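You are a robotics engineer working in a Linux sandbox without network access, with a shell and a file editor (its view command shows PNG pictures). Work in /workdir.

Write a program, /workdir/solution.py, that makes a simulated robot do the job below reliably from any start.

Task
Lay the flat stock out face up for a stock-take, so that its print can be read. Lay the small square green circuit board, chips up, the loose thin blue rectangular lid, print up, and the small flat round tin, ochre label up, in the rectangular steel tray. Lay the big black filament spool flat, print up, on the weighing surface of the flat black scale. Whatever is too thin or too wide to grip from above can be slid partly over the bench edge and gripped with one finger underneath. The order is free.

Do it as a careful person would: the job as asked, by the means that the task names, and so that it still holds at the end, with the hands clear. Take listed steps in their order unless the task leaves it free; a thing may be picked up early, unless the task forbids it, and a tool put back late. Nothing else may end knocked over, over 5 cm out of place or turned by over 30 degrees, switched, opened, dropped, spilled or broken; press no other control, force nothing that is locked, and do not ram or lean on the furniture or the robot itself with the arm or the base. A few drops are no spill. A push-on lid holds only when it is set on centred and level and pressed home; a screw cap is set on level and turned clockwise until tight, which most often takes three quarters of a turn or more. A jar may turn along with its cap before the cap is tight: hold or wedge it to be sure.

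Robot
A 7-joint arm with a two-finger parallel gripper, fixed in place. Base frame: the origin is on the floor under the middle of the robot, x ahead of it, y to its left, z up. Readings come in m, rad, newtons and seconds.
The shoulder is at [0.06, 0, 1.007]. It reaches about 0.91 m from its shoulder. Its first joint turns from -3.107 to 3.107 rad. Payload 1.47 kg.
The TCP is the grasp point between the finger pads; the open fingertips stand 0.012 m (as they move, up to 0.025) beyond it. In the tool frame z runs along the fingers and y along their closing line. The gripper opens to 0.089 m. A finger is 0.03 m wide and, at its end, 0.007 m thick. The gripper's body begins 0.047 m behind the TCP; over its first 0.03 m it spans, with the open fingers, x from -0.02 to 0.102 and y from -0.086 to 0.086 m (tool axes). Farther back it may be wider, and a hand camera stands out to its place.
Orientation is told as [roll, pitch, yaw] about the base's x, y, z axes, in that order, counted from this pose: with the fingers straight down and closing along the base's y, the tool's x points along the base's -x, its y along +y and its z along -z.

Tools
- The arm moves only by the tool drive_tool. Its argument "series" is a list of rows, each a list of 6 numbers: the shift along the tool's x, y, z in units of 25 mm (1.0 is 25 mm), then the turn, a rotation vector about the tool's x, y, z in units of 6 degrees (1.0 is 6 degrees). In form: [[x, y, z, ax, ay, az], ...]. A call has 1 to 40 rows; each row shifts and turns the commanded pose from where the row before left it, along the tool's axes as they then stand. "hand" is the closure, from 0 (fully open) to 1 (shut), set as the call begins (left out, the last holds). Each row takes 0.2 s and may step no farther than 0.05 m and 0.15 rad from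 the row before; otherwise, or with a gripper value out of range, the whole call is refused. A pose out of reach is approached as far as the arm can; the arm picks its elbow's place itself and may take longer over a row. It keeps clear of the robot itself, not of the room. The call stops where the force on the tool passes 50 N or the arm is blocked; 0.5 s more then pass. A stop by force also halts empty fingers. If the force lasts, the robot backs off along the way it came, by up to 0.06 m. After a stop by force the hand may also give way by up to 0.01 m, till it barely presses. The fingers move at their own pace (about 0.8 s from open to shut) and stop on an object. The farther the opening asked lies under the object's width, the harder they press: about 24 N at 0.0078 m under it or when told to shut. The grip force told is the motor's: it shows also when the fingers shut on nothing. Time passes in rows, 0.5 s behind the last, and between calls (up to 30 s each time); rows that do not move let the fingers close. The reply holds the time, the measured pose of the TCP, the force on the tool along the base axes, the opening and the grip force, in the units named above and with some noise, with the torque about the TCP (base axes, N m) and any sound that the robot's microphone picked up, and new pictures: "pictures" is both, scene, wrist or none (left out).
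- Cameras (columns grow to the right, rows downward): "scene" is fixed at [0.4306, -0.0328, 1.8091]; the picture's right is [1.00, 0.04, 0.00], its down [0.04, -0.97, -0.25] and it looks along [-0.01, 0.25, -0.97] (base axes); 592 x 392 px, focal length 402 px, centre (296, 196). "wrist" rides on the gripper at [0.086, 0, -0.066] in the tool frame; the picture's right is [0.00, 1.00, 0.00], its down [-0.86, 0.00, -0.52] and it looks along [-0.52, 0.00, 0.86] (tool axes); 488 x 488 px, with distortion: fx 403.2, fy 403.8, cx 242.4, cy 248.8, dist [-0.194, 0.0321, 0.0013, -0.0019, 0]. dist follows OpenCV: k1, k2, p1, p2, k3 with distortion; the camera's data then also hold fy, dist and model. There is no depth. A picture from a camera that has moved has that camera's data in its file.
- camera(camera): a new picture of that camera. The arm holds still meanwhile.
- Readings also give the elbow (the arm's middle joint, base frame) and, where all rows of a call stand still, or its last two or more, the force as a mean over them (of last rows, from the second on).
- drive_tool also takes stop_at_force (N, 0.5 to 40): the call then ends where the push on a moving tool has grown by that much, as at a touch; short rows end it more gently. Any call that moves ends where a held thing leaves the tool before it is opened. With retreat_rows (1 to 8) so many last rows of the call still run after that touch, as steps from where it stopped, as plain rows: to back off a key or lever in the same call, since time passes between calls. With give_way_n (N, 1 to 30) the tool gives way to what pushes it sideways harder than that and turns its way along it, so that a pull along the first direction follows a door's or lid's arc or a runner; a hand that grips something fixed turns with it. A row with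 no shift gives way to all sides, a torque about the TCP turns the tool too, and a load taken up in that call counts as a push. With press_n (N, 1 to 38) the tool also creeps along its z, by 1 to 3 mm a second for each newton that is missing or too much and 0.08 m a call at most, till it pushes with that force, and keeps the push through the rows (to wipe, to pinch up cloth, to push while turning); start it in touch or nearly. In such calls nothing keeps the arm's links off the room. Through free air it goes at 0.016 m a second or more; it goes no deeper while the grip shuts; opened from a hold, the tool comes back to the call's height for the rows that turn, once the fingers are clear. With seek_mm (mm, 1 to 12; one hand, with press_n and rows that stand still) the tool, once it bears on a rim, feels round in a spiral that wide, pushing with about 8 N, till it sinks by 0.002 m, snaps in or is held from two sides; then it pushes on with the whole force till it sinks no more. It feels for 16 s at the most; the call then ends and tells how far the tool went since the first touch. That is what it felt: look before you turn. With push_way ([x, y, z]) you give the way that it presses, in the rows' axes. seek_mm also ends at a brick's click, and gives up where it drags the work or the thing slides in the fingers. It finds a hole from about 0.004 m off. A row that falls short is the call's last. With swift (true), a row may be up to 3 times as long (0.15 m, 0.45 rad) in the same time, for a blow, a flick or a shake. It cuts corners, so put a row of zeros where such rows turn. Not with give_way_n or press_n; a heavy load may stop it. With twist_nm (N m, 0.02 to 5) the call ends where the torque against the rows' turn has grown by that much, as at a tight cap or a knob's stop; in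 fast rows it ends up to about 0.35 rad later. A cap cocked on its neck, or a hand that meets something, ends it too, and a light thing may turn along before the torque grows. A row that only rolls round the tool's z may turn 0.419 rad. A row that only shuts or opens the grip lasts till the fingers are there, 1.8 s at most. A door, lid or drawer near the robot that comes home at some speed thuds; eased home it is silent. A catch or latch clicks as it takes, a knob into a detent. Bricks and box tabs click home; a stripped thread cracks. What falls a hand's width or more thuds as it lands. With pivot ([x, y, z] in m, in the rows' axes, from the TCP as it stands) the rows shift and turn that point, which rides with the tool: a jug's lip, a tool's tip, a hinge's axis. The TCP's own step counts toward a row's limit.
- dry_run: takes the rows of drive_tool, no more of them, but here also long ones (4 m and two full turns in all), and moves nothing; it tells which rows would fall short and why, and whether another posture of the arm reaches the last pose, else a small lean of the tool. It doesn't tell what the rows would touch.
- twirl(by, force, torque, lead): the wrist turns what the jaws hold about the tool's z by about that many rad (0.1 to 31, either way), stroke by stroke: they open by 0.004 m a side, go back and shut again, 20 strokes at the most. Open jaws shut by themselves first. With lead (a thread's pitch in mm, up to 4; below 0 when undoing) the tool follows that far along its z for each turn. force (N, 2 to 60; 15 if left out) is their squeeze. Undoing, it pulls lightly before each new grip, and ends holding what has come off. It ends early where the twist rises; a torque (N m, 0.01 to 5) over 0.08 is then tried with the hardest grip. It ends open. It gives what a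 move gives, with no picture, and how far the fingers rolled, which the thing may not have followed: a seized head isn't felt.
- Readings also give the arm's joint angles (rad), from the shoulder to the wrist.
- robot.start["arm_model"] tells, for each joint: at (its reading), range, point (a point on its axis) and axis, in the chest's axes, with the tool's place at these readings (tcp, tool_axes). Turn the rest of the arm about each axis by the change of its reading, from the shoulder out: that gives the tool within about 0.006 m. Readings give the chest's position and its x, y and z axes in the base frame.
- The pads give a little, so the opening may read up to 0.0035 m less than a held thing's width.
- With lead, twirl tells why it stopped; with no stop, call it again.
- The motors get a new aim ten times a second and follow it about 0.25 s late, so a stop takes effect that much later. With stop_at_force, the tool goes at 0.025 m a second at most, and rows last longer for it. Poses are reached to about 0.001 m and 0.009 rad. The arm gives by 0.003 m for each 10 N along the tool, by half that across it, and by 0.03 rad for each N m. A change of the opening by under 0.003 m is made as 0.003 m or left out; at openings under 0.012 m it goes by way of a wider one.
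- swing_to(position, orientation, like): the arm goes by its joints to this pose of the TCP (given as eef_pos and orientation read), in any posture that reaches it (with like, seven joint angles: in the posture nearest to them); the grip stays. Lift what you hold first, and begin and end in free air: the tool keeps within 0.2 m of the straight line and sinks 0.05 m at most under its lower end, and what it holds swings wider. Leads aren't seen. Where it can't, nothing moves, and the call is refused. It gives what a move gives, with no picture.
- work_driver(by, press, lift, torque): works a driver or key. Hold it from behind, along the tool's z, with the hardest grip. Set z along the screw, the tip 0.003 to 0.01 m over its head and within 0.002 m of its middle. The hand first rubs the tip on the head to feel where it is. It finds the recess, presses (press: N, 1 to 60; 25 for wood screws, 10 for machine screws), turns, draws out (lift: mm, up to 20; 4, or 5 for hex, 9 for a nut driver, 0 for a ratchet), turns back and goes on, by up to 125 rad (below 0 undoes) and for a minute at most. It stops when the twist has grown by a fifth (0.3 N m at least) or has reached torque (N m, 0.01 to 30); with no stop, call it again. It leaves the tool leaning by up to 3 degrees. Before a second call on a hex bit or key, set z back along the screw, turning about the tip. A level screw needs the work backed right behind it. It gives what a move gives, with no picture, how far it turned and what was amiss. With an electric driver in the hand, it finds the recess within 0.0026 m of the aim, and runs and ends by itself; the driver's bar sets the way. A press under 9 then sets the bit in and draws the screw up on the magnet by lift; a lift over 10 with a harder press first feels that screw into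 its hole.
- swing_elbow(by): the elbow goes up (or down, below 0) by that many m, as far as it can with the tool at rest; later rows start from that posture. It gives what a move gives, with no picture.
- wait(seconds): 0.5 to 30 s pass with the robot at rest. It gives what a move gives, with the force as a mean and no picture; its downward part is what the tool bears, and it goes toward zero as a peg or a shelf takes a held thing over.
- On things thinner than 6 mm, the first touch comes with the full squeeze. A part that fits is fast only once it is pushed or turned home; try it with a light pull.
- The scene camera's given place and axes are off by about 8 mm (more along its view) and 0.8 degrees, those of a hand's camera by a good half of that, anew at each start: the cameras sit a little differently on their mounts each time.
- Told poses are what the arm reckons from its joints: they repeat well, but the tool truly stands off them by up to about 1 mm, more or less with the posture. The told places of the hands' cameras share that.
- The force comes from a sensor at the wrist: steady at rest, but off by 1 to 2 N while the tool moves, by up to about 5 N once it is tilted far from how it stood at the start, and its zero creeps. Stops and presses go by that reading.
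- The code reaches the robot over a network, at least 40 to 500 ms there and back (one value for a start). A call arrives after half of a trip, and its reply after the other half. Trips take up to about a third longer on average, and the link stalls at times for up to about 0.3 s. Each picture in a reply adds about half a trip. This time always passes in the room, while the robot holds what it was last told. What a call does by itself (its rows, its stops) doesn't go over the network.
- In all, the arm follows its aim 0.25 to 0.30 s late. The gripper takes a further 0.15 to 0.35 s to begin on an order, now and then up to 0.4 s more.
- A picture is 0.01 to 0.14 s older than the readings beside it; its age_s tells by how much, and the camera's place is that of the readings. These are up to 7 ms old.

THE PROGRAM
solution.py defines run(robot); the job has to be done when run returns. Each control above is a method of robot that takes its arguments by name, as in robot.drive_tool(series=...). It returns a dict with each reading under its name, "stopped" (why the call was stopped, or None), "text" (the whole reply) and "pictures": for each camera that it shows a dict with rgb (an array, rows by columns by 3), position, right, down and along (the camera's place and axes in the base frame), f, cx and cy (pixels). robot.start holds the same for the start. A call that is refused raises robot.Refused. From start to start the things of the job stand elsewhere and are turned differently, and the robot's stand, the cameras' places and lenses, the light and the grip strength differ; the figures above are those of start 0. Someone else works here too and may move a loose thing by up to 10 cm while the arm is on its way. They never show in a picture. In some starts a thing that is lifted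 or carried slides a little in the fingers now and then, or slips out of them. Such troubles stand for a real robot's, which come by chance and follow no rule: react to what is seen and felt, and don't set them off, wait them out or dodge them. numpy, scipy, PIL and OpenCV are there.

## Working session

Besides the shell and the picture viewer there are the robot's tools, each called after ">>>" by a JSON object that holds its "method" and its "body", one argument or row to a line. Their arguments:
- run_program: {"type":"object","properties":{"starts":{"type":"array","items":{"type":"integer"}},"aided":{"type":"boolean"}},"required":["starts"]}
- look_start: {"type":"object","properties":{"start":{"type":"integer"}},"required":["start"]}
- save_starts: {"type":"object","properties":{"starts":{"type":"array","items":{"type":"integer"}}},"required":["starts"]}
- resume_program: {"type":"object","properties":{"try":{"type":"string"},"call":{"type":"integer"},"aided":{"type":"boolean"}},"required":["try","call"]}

Start 0 reads:
clock: 0.0
eef_pos: [0.4072, -0.0317, 1.0615]
orientation: [0.0, 0.0, 0.0]
ft_force: [0.0, 0.0, 0.0]
moment: [0.0, 0.0, 0.0]
grip_width: 0.0887
grip_force: 0.1
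joint angles: [1.25, -0.894, -0.864, 2.145, -0.637, 1.655, -2.588]
elbow: [0.0321, -0.2092, 1.2172]
chest position: [0.0001, -0.0002, 1.0071]
chest axes: [[1.0, 0.0004, 0.0], [-0.0004, 1.0, 0.0], [0.0, 0.0, 1.0]]
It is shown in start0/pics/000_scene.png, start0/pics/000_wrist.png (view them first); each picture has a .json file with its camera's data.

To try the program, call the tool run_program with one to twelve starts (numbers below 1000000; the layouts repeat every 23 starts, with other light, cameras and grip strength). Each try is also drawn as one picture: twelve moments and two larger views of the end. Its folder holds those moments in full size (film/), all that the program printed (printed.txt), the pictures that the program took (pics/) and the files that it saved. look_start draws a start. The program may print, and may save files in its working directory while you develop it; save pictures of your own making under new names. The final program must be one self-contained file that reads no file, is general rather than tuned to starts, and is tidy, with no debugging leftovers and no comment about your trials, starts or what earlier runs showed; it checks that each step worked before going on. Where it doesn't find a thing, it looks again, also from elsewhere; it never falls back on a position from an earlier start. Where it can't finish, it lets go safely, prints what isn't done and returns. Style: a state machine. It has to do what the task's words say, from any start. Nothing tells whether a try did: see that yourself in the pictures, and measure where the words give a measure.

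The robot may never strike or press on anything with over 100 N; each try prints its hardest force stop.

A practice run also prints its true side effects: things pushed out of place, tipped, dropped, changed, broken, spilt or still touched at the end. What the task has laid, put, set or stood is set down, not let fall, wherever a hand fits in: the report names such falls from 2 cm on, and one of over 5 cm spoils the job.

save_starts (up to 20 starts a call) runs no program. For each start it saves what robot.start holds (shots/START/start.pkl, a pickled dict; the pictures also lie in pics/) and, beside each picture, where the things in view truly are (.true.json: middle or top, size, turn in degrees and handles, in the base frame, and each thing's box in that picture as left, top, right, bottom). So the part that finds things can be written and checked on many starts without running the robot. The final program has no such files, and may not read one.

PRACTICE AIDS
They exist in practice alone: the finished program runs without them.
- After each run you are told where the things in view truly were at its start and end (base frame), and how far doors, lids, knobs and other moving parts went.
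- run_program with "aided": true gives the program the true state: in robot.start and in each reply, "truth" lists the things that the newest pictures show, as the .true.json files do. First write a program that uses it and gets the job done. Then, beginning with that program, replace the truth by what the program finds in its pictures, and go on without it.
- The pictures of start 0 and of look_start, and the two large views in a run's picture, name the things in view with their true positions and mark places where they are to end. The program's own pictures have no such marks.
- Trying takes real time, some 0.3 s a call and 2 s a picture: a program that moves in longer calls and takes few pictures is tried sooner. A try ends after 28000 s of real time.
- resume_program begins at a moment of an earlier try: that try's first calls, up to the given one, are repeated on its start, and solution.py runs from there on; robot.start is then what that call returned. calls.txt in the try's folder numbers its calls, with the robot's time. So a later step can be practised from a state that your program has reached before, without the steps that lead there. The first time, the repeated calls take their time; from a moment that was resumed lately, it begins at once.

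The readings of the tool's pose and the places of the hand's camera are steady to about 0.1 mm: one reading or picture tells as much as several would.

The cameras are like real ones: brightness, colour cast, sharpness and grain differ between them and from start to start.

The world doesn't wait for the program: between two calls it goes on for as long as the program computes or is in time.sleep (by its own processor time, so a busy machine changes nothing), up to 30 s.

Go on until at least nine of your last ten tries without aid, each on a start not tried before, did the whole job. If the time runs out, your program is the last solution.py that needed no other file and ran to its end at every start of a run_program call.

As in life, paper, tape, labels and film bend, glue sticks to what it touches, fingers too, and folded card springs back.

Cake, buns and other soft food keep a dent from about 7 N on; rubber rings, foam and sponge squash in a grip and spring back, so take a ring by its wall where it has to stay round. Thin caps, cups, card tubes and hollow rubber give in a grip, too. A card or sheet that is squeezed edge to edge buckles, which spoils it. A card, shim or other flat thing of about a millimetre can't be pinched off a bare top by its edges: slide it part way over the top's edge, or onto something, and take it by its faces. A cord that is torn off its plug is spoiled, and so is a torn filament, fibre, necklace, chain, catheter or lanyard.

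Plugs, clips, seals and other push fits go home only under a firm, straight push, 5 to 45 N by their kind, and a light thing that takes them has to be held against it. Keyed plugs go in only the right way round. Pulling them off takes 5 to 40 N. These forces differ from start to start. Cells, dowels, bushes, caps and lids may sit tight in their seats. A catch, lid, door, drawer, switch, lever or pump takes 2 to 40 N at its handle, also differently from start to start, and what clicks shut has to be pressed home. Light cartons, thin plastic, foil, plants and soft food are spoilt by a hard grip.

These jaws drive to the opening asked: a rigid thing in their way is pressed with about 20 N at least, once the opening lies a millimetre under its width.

```bash
cd /workdir; ls -laR . | head -50; cat start0/pics/*.json; nproc; python3 -V; python3 -c "import cv2, scipy, numpy; print(cv2.__version__, scipy.__version__, numpy.__version__)"; pip list 2>/dev/null
```

```text
.:
total 16
drwxr-xr-x  4 agent agent 4096 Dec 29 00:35 .
drwxr-xr-x 22 root  root  4096 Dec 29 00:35 ..
drwxr-xr-x  2 agent agent 4096 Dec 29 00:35 pics
drwxr-xr-x  3 agent agent 4096 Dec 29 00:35 start0

./pics:
total 8
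drwxr-xr-x 2 agent agent 4096 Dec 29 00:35 .
drwxr-xr-x 4 agent agent 4096 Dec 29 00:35 ..

./start0:
total 12
drwxr-xr-x 3 agent agent 4096 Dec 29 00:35 .
drwxr-xr-x 4 agent agent 4096 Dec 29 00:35 ..
drwxr-xr-x 2 agent agent 4096 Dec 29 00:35 pics

./start0/pics:
total 764
drwxr-xr-x 2 agent agent   4096 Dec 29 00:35 .
drwxr-xr-x 3 agent agent   4096 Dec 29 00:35 ..
-rw-r--r-- 1 agent agent    197 Jan  1  1970 000_scene.json
-rw-r--r-- 1 agent agent 434864 Jan  1  1970 000_scene.png
-rw-r--r-- 1 agent agent    274 Jan  1  1970 000_wrist.json
-rw-r--r-- 1 agent agent 326694 Jan  1  1970 000_wrist.png
{"position": [0.4306, -0.0328, 1.8091], "right": [0.9991, 0.0423, 0.0], "down": [0.041, -0.9684, -0.2459], "along": [-0.0104, 0.2457, -0.9693], "f": 402.1, "cx": 296.0, "cy": 196.0, "age_s": 0.024}{"position": [0.3219, -0.0323, 1.1273], "right": [-0.0009, 1.0, 0.0011], "down": [0.8552, 0.0001, 0.5183], "along": [0.5183, 0.0014, -0.8552], "f": 403.2, "cx": 242.4, "cy": 248.8, "fy": 403.8, "dist": [-0.194, 0.0321, 0.0013, -0.0019, 0], "model": "radial", "age_s": 0.053}2
Python 3.13.15
4.12.0 1.16.1 2.3.5
```

View /workdir/start0/pics/000_scene.png

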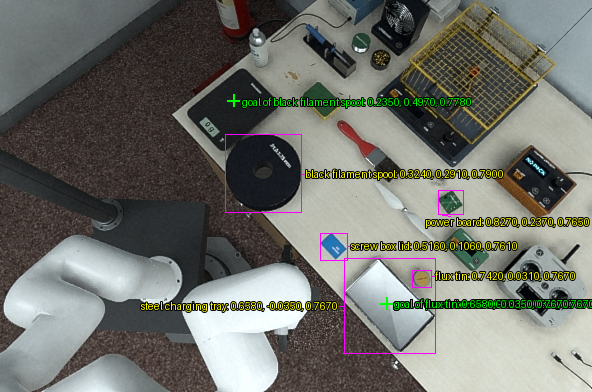

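View /workdir/start0/pics/000_wrist.png

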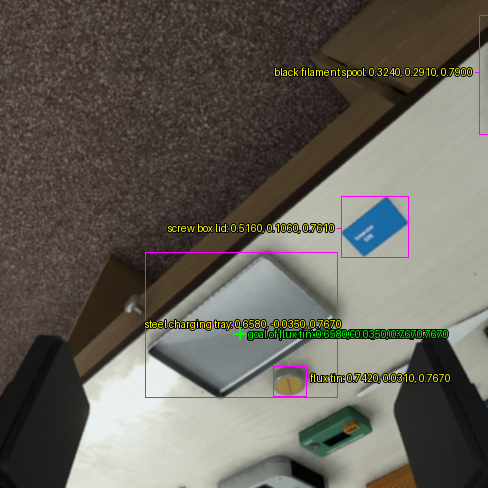

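>>> {"method": "save_starts", "body": {
  "starts": [0,1,2,3,4,5,6,7,8,9,10,11]
}}

```text
shots/0: start.pkl, pics/000_scene.true.json, pics/000_wrist.true.json
shots/1: start.pkl, pics/000_scene.true.json, pics/000_wrist.true.json
shots/2: start.pkl, pics/000_scene.true.json, pics/000_wrist.true.json
shots/3: start.pkl, pics/000_scene.true.json, pics/000_wrist.true.json
shots/4: start.pkl, pics/000_scene.true.json, pics/000_wrist.true.json
shots/5: start.pkl, pics/000_scene.true.json, pics/000_wrist.true.json
shots/6: start.pkl, pics/000_scene.true.json, pics/000_wrist.true.json
shots/7: start.pkl, pics/000_scene.true.json, pics/000_wrist.true.json
shots/8: start.pkl, pics/000_scene.true.json, pics/000_wrist.true.json
shots/9: start.pkl, pics/000_scene.true.json, pics/000_wrist.true.json
shots/10: start.pkl, pics/000_scene.true.json, pics/000_wrist.true.json
shots/11: start.pkl, pics/000_scene.true.json, pics/000_wrist.true.json
```

```bash
cd /workdir; ls -R shots/0; cat shots/0/pics/*.true.json; python3 -c "
import pickle
d=pickle.load(open('shots/0/start.pkl','rb'))
for k,v in d.items():
    if k=='pictures':
        for c,p in v.items():
            print(c,{a:(b if a!='rgb' else b.shape) for a,b in p.items()})
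    else: print(k,v)
"
```

```text
shots/0:
pics
start.pkl

shots/0/pics:
000_scene.json
000_scene.png
000_scene.true.json
000_wrist.json
000_wrist.png
000_wrist.true.json
{"time_s": 0.0, "things": [{"name": "power board", "centre": [0.827, 0.237, 0.765], "size": [0.05, 0.05, 0.01], "yaw": -57.0, "tilt": 0, "foot_top_z": [0.76, 0.77], "box": [438, 190, 463, 214]}, {"name": "steel charging tray", "centre": [0.658, -0.035, 0.767], "size": [0.2, 0.13, 0.014], "yaw": -45.0, "tilt": 0, "foot_top_z": [0.76, 0.774], "box": [344, 258, 435, 353]}, {"name": "screw box lid", "centre": [0.516, 0.106, 0.761], "size": [0.06, 0.042, 0.001], "yaw": -45.0, "tilt": 0, "foot_top_z": [0.76, 0.761], "box": [320, 233, 347, 260]}, {"name": "flux tin", "centre": [0.742, 0.031, 0.767], "size": [0.042, 0.042, 0.015], "yaw": 14.0, "tilt": 0, "foot_top_z": [0.76, 0.775], "box": [412, 270, 431, 287]}, {"name": "black filament spool", "centre": [0.324, 0.291, 0.79], "size": [0.2, 0.2, 0.06], "yaw": -49.0, "tilt": 0, "foot_top_z": [0.76, 0.82], "box": [225, 134, 301, 212]}, {"name": "kitchen scale pan", "top": [0.235, 0.497, 0.778], "size": [0.146, 0.14], "yaw": -45.0}]}{"time_s": 0.0, "things": [{"name": "power board", "centre": [0.827, 0.237, 0.765], "size": [0.05, 0.05, 0.01], "yaw": -57.0, "tilt": 0, "foot_top_z": [0.76, 0.77]}, {"name": "steel charging tray", "centre": [0.658, -0.035, 0.767], "size": [0.2, 0.13, 0.014], "yaw": -45.0, "tilt": 0, "foot_top_z": [0.76, 0.774], "box": [145, 252, 337, 397]}, {"name": "screw box lid", "centre": [0.516, 0.106, 0.761], "size": [0.06, 0.042, 0.001], "yaw": -45.0, "tilt": 0, "foot_top_z": [0.76, 0.761], "box": [341, 196, 408, 257]}, {"name": "flux tin", "centre": [0.742, 0.031, 0.767], "size": [0.042, 0.042, 0.015], "yaw": 14.0, "tilt": 0, "foot_top_z": [0.76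, 0.775], "box": [273, 366, 306, 396]}, {"name": "black filament spool", "centre": [0.324, 0.291, 0.79], "size": [0.2, 0.2, 0.06], "yaw": -49.0, "tilt": 0, "foot_top_z": [0.76, 0.82], "box": [479, 15, 512, 134]}, {"name": "kitchen scale pan", "top": [0.235, 0.497, 0.778], "size": [0.146, 0.14], "yaw": -45.0}]}stopped None
text clock: 0.0
eef_pos: [0.4072, -0.0317, 1.0615]
orientation: [0.0, 0.0, 0.0]
ft_force: [0.0, 0.0, 0.0]
moment: [0.0, 0.0, 0.0]
grip_width: 0.0887
grip_force: 0.1
joint angles: [1.25, -0.894, -0.864, 2.145, -0.637, 1.655, -2.588]
elbow: [0.0321, -0.2092, 1.2172]
chest position: [0.0001, -0.0002, 1.0071]
chest axes: [[1.0, 0.0004, 0.0], [-0.0004, 1.0, 0.0], [0.0, 0.0, 1.0]]
clock 0.0
eef_pos [0.4072, -0.0317, 1.0615]
orientation [0.0, 0.0, 0.0]
ft_force [0.0, 0.0, 0.0]
moment [0.0, 0.0, 0.0]
grip_width 0.0887
grip_force 0.1
joint angles [1.25, -0.894, -0.864, 2.145, -0.637, 1.655, -2.588]
elbow [0.0321, -0.2092, 1.2172]
chest position [0.0001, -0.0002, 1.0071]
chest axes [[1.0, 0.0004, 0.0], [-0.0004, 1.0, 0.0], [0.0, 0.0, 1.0]]
scene {'position': array([ 0.4306, -0.0328,  1.8091]), 'right': array([0.9991, 0.0423, 0.    ]), 'down': array([ 0.041 , -0.9684, -0.2459]), 'along': array([-0.0104,  0.2457, -0.9693]), 'f': 402.1, 'cx': 296.0, 'cy': 196.0, 'age_s': 0.024, 'rgb': (392, 592, 3)}
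wrist {'position': array([ 0.3219, -0.0323,  1.1273]), 'right': array([-9.0e-04,  1.0e+00,  1.1e-03]), 'down': array([8.552e-01, 1.000e-04, 5.183e-01]), 'along': array([ 0.5183,  0.0014, -0.8552]), 'f': 403.2, 'cx': 242.4, 'cy': 248.8, 'fy': 403.8, 'dist': array([-0.194 ,  0.0321,  0.0013, -0.0019,  0.    ]), 'model': 'radial', 'age_s': 0.053, 'rgb': (488, 488, 3)}
arm_model {'at': [1.24913, -0.89431, -0.86446, 2.14431, -0.63774, 1.65527, -2.58885], 'range': [[-3.05433, 3.05433], [-2.02458, 2.05949], [-3.05433, 3.05433], [-0.05236, 3.15905], [-3.05433, 3.05433], [-1.65806, 3.10669], [-3.05433, 3.05433]], 'point': [[0.06, 0.0, 0.0], [0.06, 0.0, 0.0], [-0.0122, -0.2167, 0.1835], [0.0324, -0.2091, 0.21], [0.3425, -0.072, 0.3013], [0.3425, -0.072, 0.3013], [0.4073, -0.032, 0.2044]], 'axis': [[0.0, 0.0, 1.0], [-0.9487, 0.3162, 0.0], [-0.2465, -0.7397, 0.6261], [-0.4652, 0.6571, 0.5932], [0.8479, 0.5232, 0.0853], [-0.5251, 0.851, -0.0001], [0.0008, 0.0004, -1.0]], 'slides': [False, False, False, False, False, False, False], 'tcp': [0.4074, -0.032, 0.0546], 'tool_axes': [[-1.0, -0.0001, -0.0008], [-0.0001, 1.0, 0.0004], [0.0008, 0.0004, -1.0]]}
```

```bash
cd /workdir; mkdir -p dev; cat > dev/mont.py <<'E'
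import pickle,sys,numpy as np,cv2
def mont(starts,cam,out,cols=3,scale=1):
    ims=[]
    for s in starts:
        d=pickle.load(open(f'/workdir/shots/{s}/start.pkl','rb'))
        im=d['pictures'][cam]['rgb'][:,:,::-1].copy()
        im=cv2.resize(im,None,fx=scale,fy=scale,interpolation=cv2.INTER_CUBIC)
        cv2.putText(im,str(s),(5,20),0,0.7,(0,255,255),2)
        ims.append(im)
    while len(ims)%cols: ims.append(ims[0]*0)
    cv2.imwrite(out,np.vstack([np.hstack(ims[i:i+cols]) for i in range(0,len(ims),cols)]))
if __name__=='__main__':
    mont([int(a) for a in sys.argv[4:]],sys.argv[1],sys.argv[2],int(sys.argv[3]))
E
python3 dev/mont.py scene dev/m1.png 3 0 1 2 3 4 5;python3 dev/mont.py scene dev/m2.png 3 6 7 8 9 10 11
python3 - <<'E'
import json,pickle
for s in range(12):
    d=pickle.load(open(f'/workdir/shots/{s}/start.pkl','rb'))
    print(s,d['eef_pos'],d['orientation'],d['chest position'],d['joint angles'],d['pictures']['scene']['position'],d['pictures']['scene']['f'], d['pictures']['scene']['rgb'].shape)
    for t in json.load(open(f'/workdir/shots/{s}/pics/000_scene.true.json'))['things']:
        print('   ',t['name'],t.get('centre',t.get('top')),t['size'],t['yaw'],t.get('tilt'))
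E
```

```text
0 [0.4072, -0.0317, 1.0615] [0.0, 0.0, 0.0] [0.0001, -0.0002, 1.0071] [1.25, -0.894, -0.864, 2.145, -0.637, 1.655, -2.588] [ 0.4306 -0.0328  1.8091] 402.1 (392, 592, 3)
    power board [0.827, 0.237, 0.765] [0.05, 0.05, 0.01] -57.0 0
    steel charging tray [0.658, -0.035, 0.767] [0.2, 0.13, 0.014] -45.0 0
    screw box lid [0.516, 0.106, 0.761] [0.06, 0.042, 0.001] -45.0 0
    flux tin [0.742, 0.031, 0.767] [0.042, 0.042, 0.015] 14.0 0
    black filament spool [0.324, 0.291, 0.79] [0.2, 0.2, 0.06] -49.0 0
    kitchen scale pan [0.235, 0.497, 0.778] [0.146, 0.14] -45.0 None
1 [0.4339, -0.163, 1.0403] [0.0, -0.001, -0.002] [0.0003, -0.0001, 1.0071] [-0.742, -0.255, 0.293, 2.084, 0.075, 1.3, 2.665] [0.283  0.1902 1.8884] 332.7 (392, 592, 3)
    power board [0.837, -0.066, 0.765] [0.05, 0.05, 0.01] 101.0 0
    steel charging tray [0.665, 0.008, 0.767] [0.2, 0.13, 0.014] 2.0 0
    screw box lid [0.516, 0.106, 0.761] [0.06, 0.042, 0.001] -45.0 0
    flux tin [0.583, 0.161, 0.767] [0.042, 0.042, 0.015] -155.0 0
    black filament spool [0.376, 0.297, 0.79] [0.2, 0.2, 0.06] 35.0 0
    kitchen scale pan [0.235, 0.497, 0.778] [0.146, 0.14] -45.0 None
2 [0.4754, -0.2437, 1.0143] [0.0, 0.0, 0.0] [-0.0001, 0.0001, 1.007] [-0.478, 0.012, -0.052, 1.888, 0.0, 1.239, 2.611] [0.6506 0.4467 1.7994] 373.7 (392, 592, 3)
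    power board [0.753, -0.11, 0.765] [0.05, 0.05, 0.01] 59.0 0
    steel charging tray [0.39, -0.14, 0.767] [0.2, 0.13, 0.014] -90.0 0
    screw box lid [0.39, 0.06, 0.761] [0.06, 0.042, 0.001] -90.0 0
    flux tin [0.728, 0.02, 0.767] [0.042, 0.042, 0.015] -53.0 0
    black filament spool [0.415, 0.249, 0.79] [0.2, 0.2, 0.06] 154.0 0
    kitchen scale pan [0.468, 0.535, 0.778] [0.146, 0.14] -90.0 NoneTraceback (most recent call last):
  File "<stdin>", line 6, in <module>
KeyError: 'size'
```

View /workdir/dev/m1.png

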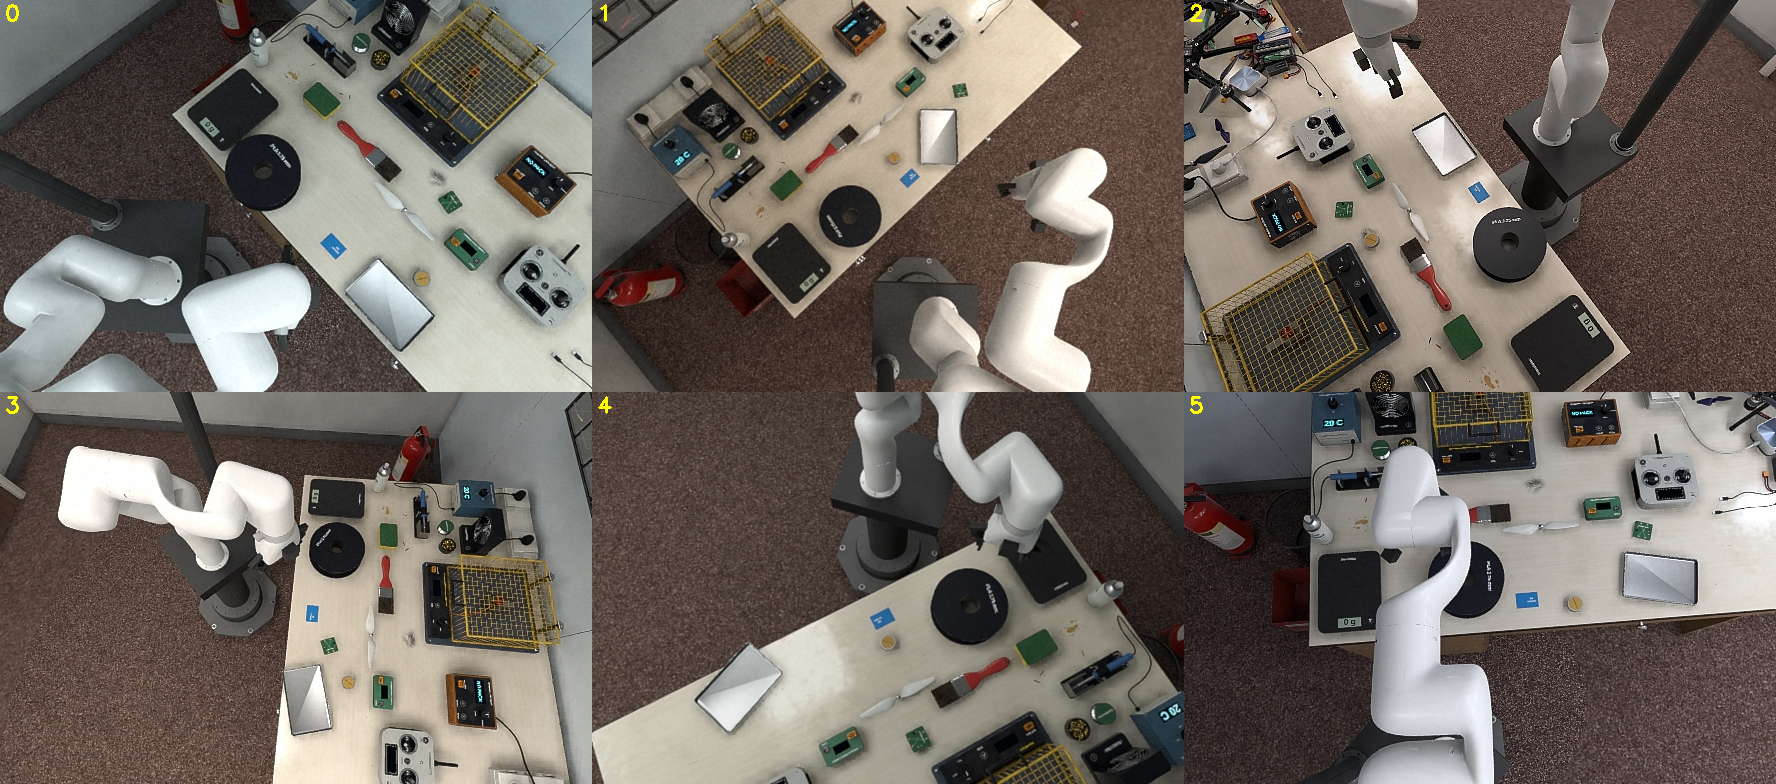

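View /workdir/dev/m2.png

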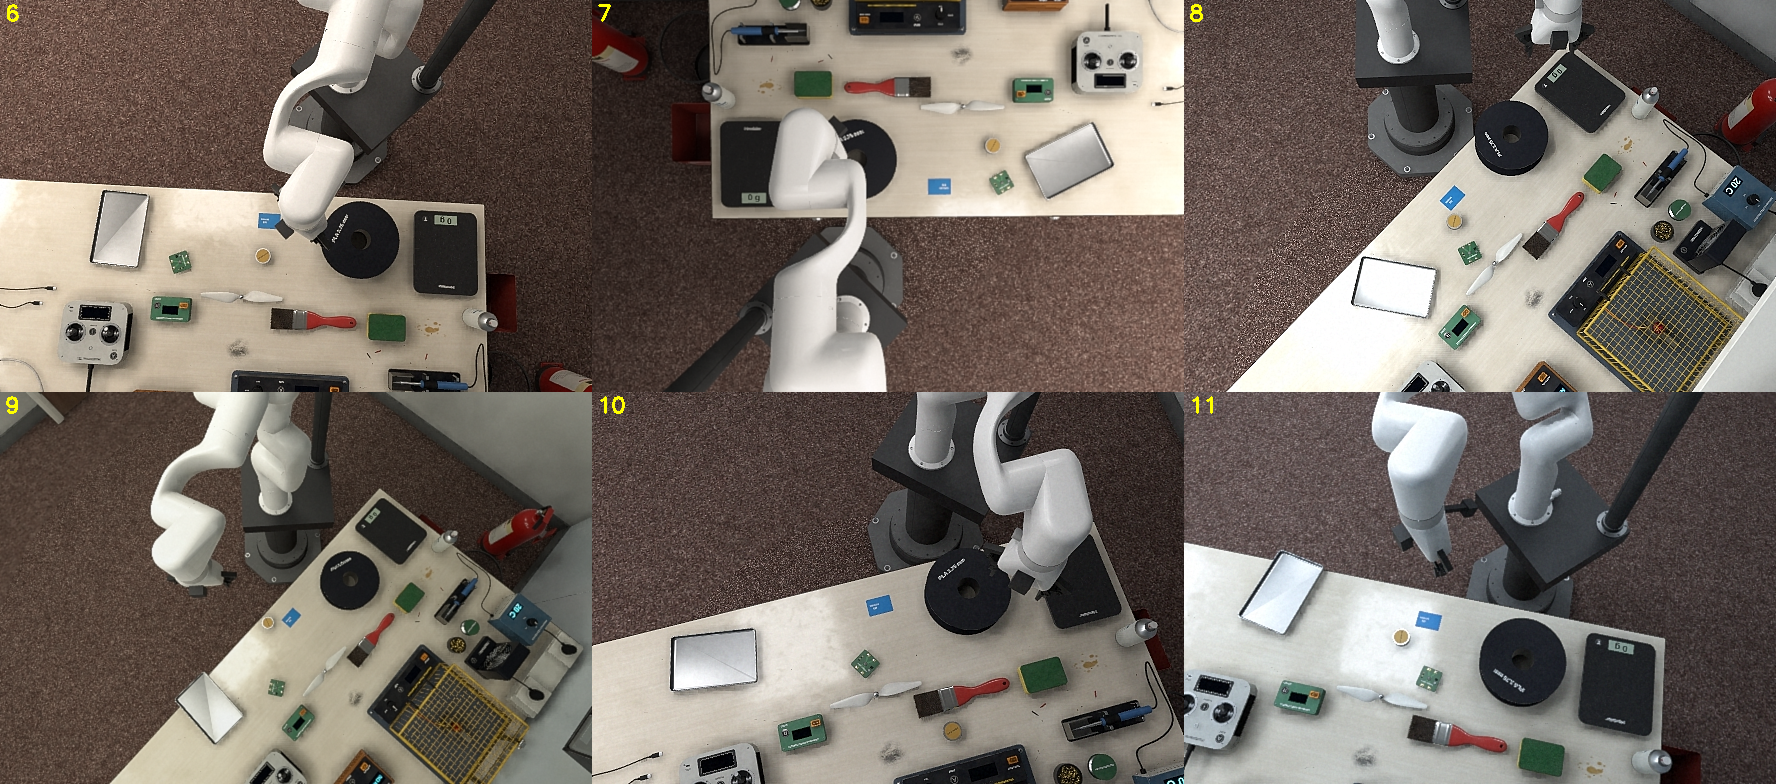

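>>> {"method": "save_starts", "body": {
  "starts": [12,13,14,15,16,17,18,19,20,21,22]
}}

```text
shots/12: start.pkl, pics/000_scene.true.json, pics/000_wrist.true.json
shots/13: start.pkl, pics/000_scene.true.json, pics/000_wrist.true.json
shots/14: start.pkl, pics/000_scene.true.json, pics/000_wrist.true.json
shots/15: start.pkl, pics/000_scene.true.json, pics/000_wrist.true.json
shots/16: start.pkl, pics/000_scene.true.json, pics/000_wrist.true.json
shots/17: start.pkl, pics/000_scene.true.json, pics/000_wrist.true.json
shots/18: start.pkl, pics/000_scene.true.json, pics/000_wrist.true.json
shots/19: start.pkl, pics/000_scene.true.json, pics/000_wrist.true.json
shots/20: start.pkl, pics/000_scene.true.json, pics/000_wrist.true.json
shots/21: start.pkl, pics/000_scene.true.json, pics/000_wrist.true.json
shots/22: start.pkl, pics/000_scene.true.json, pics/000_wrist.true.json
```

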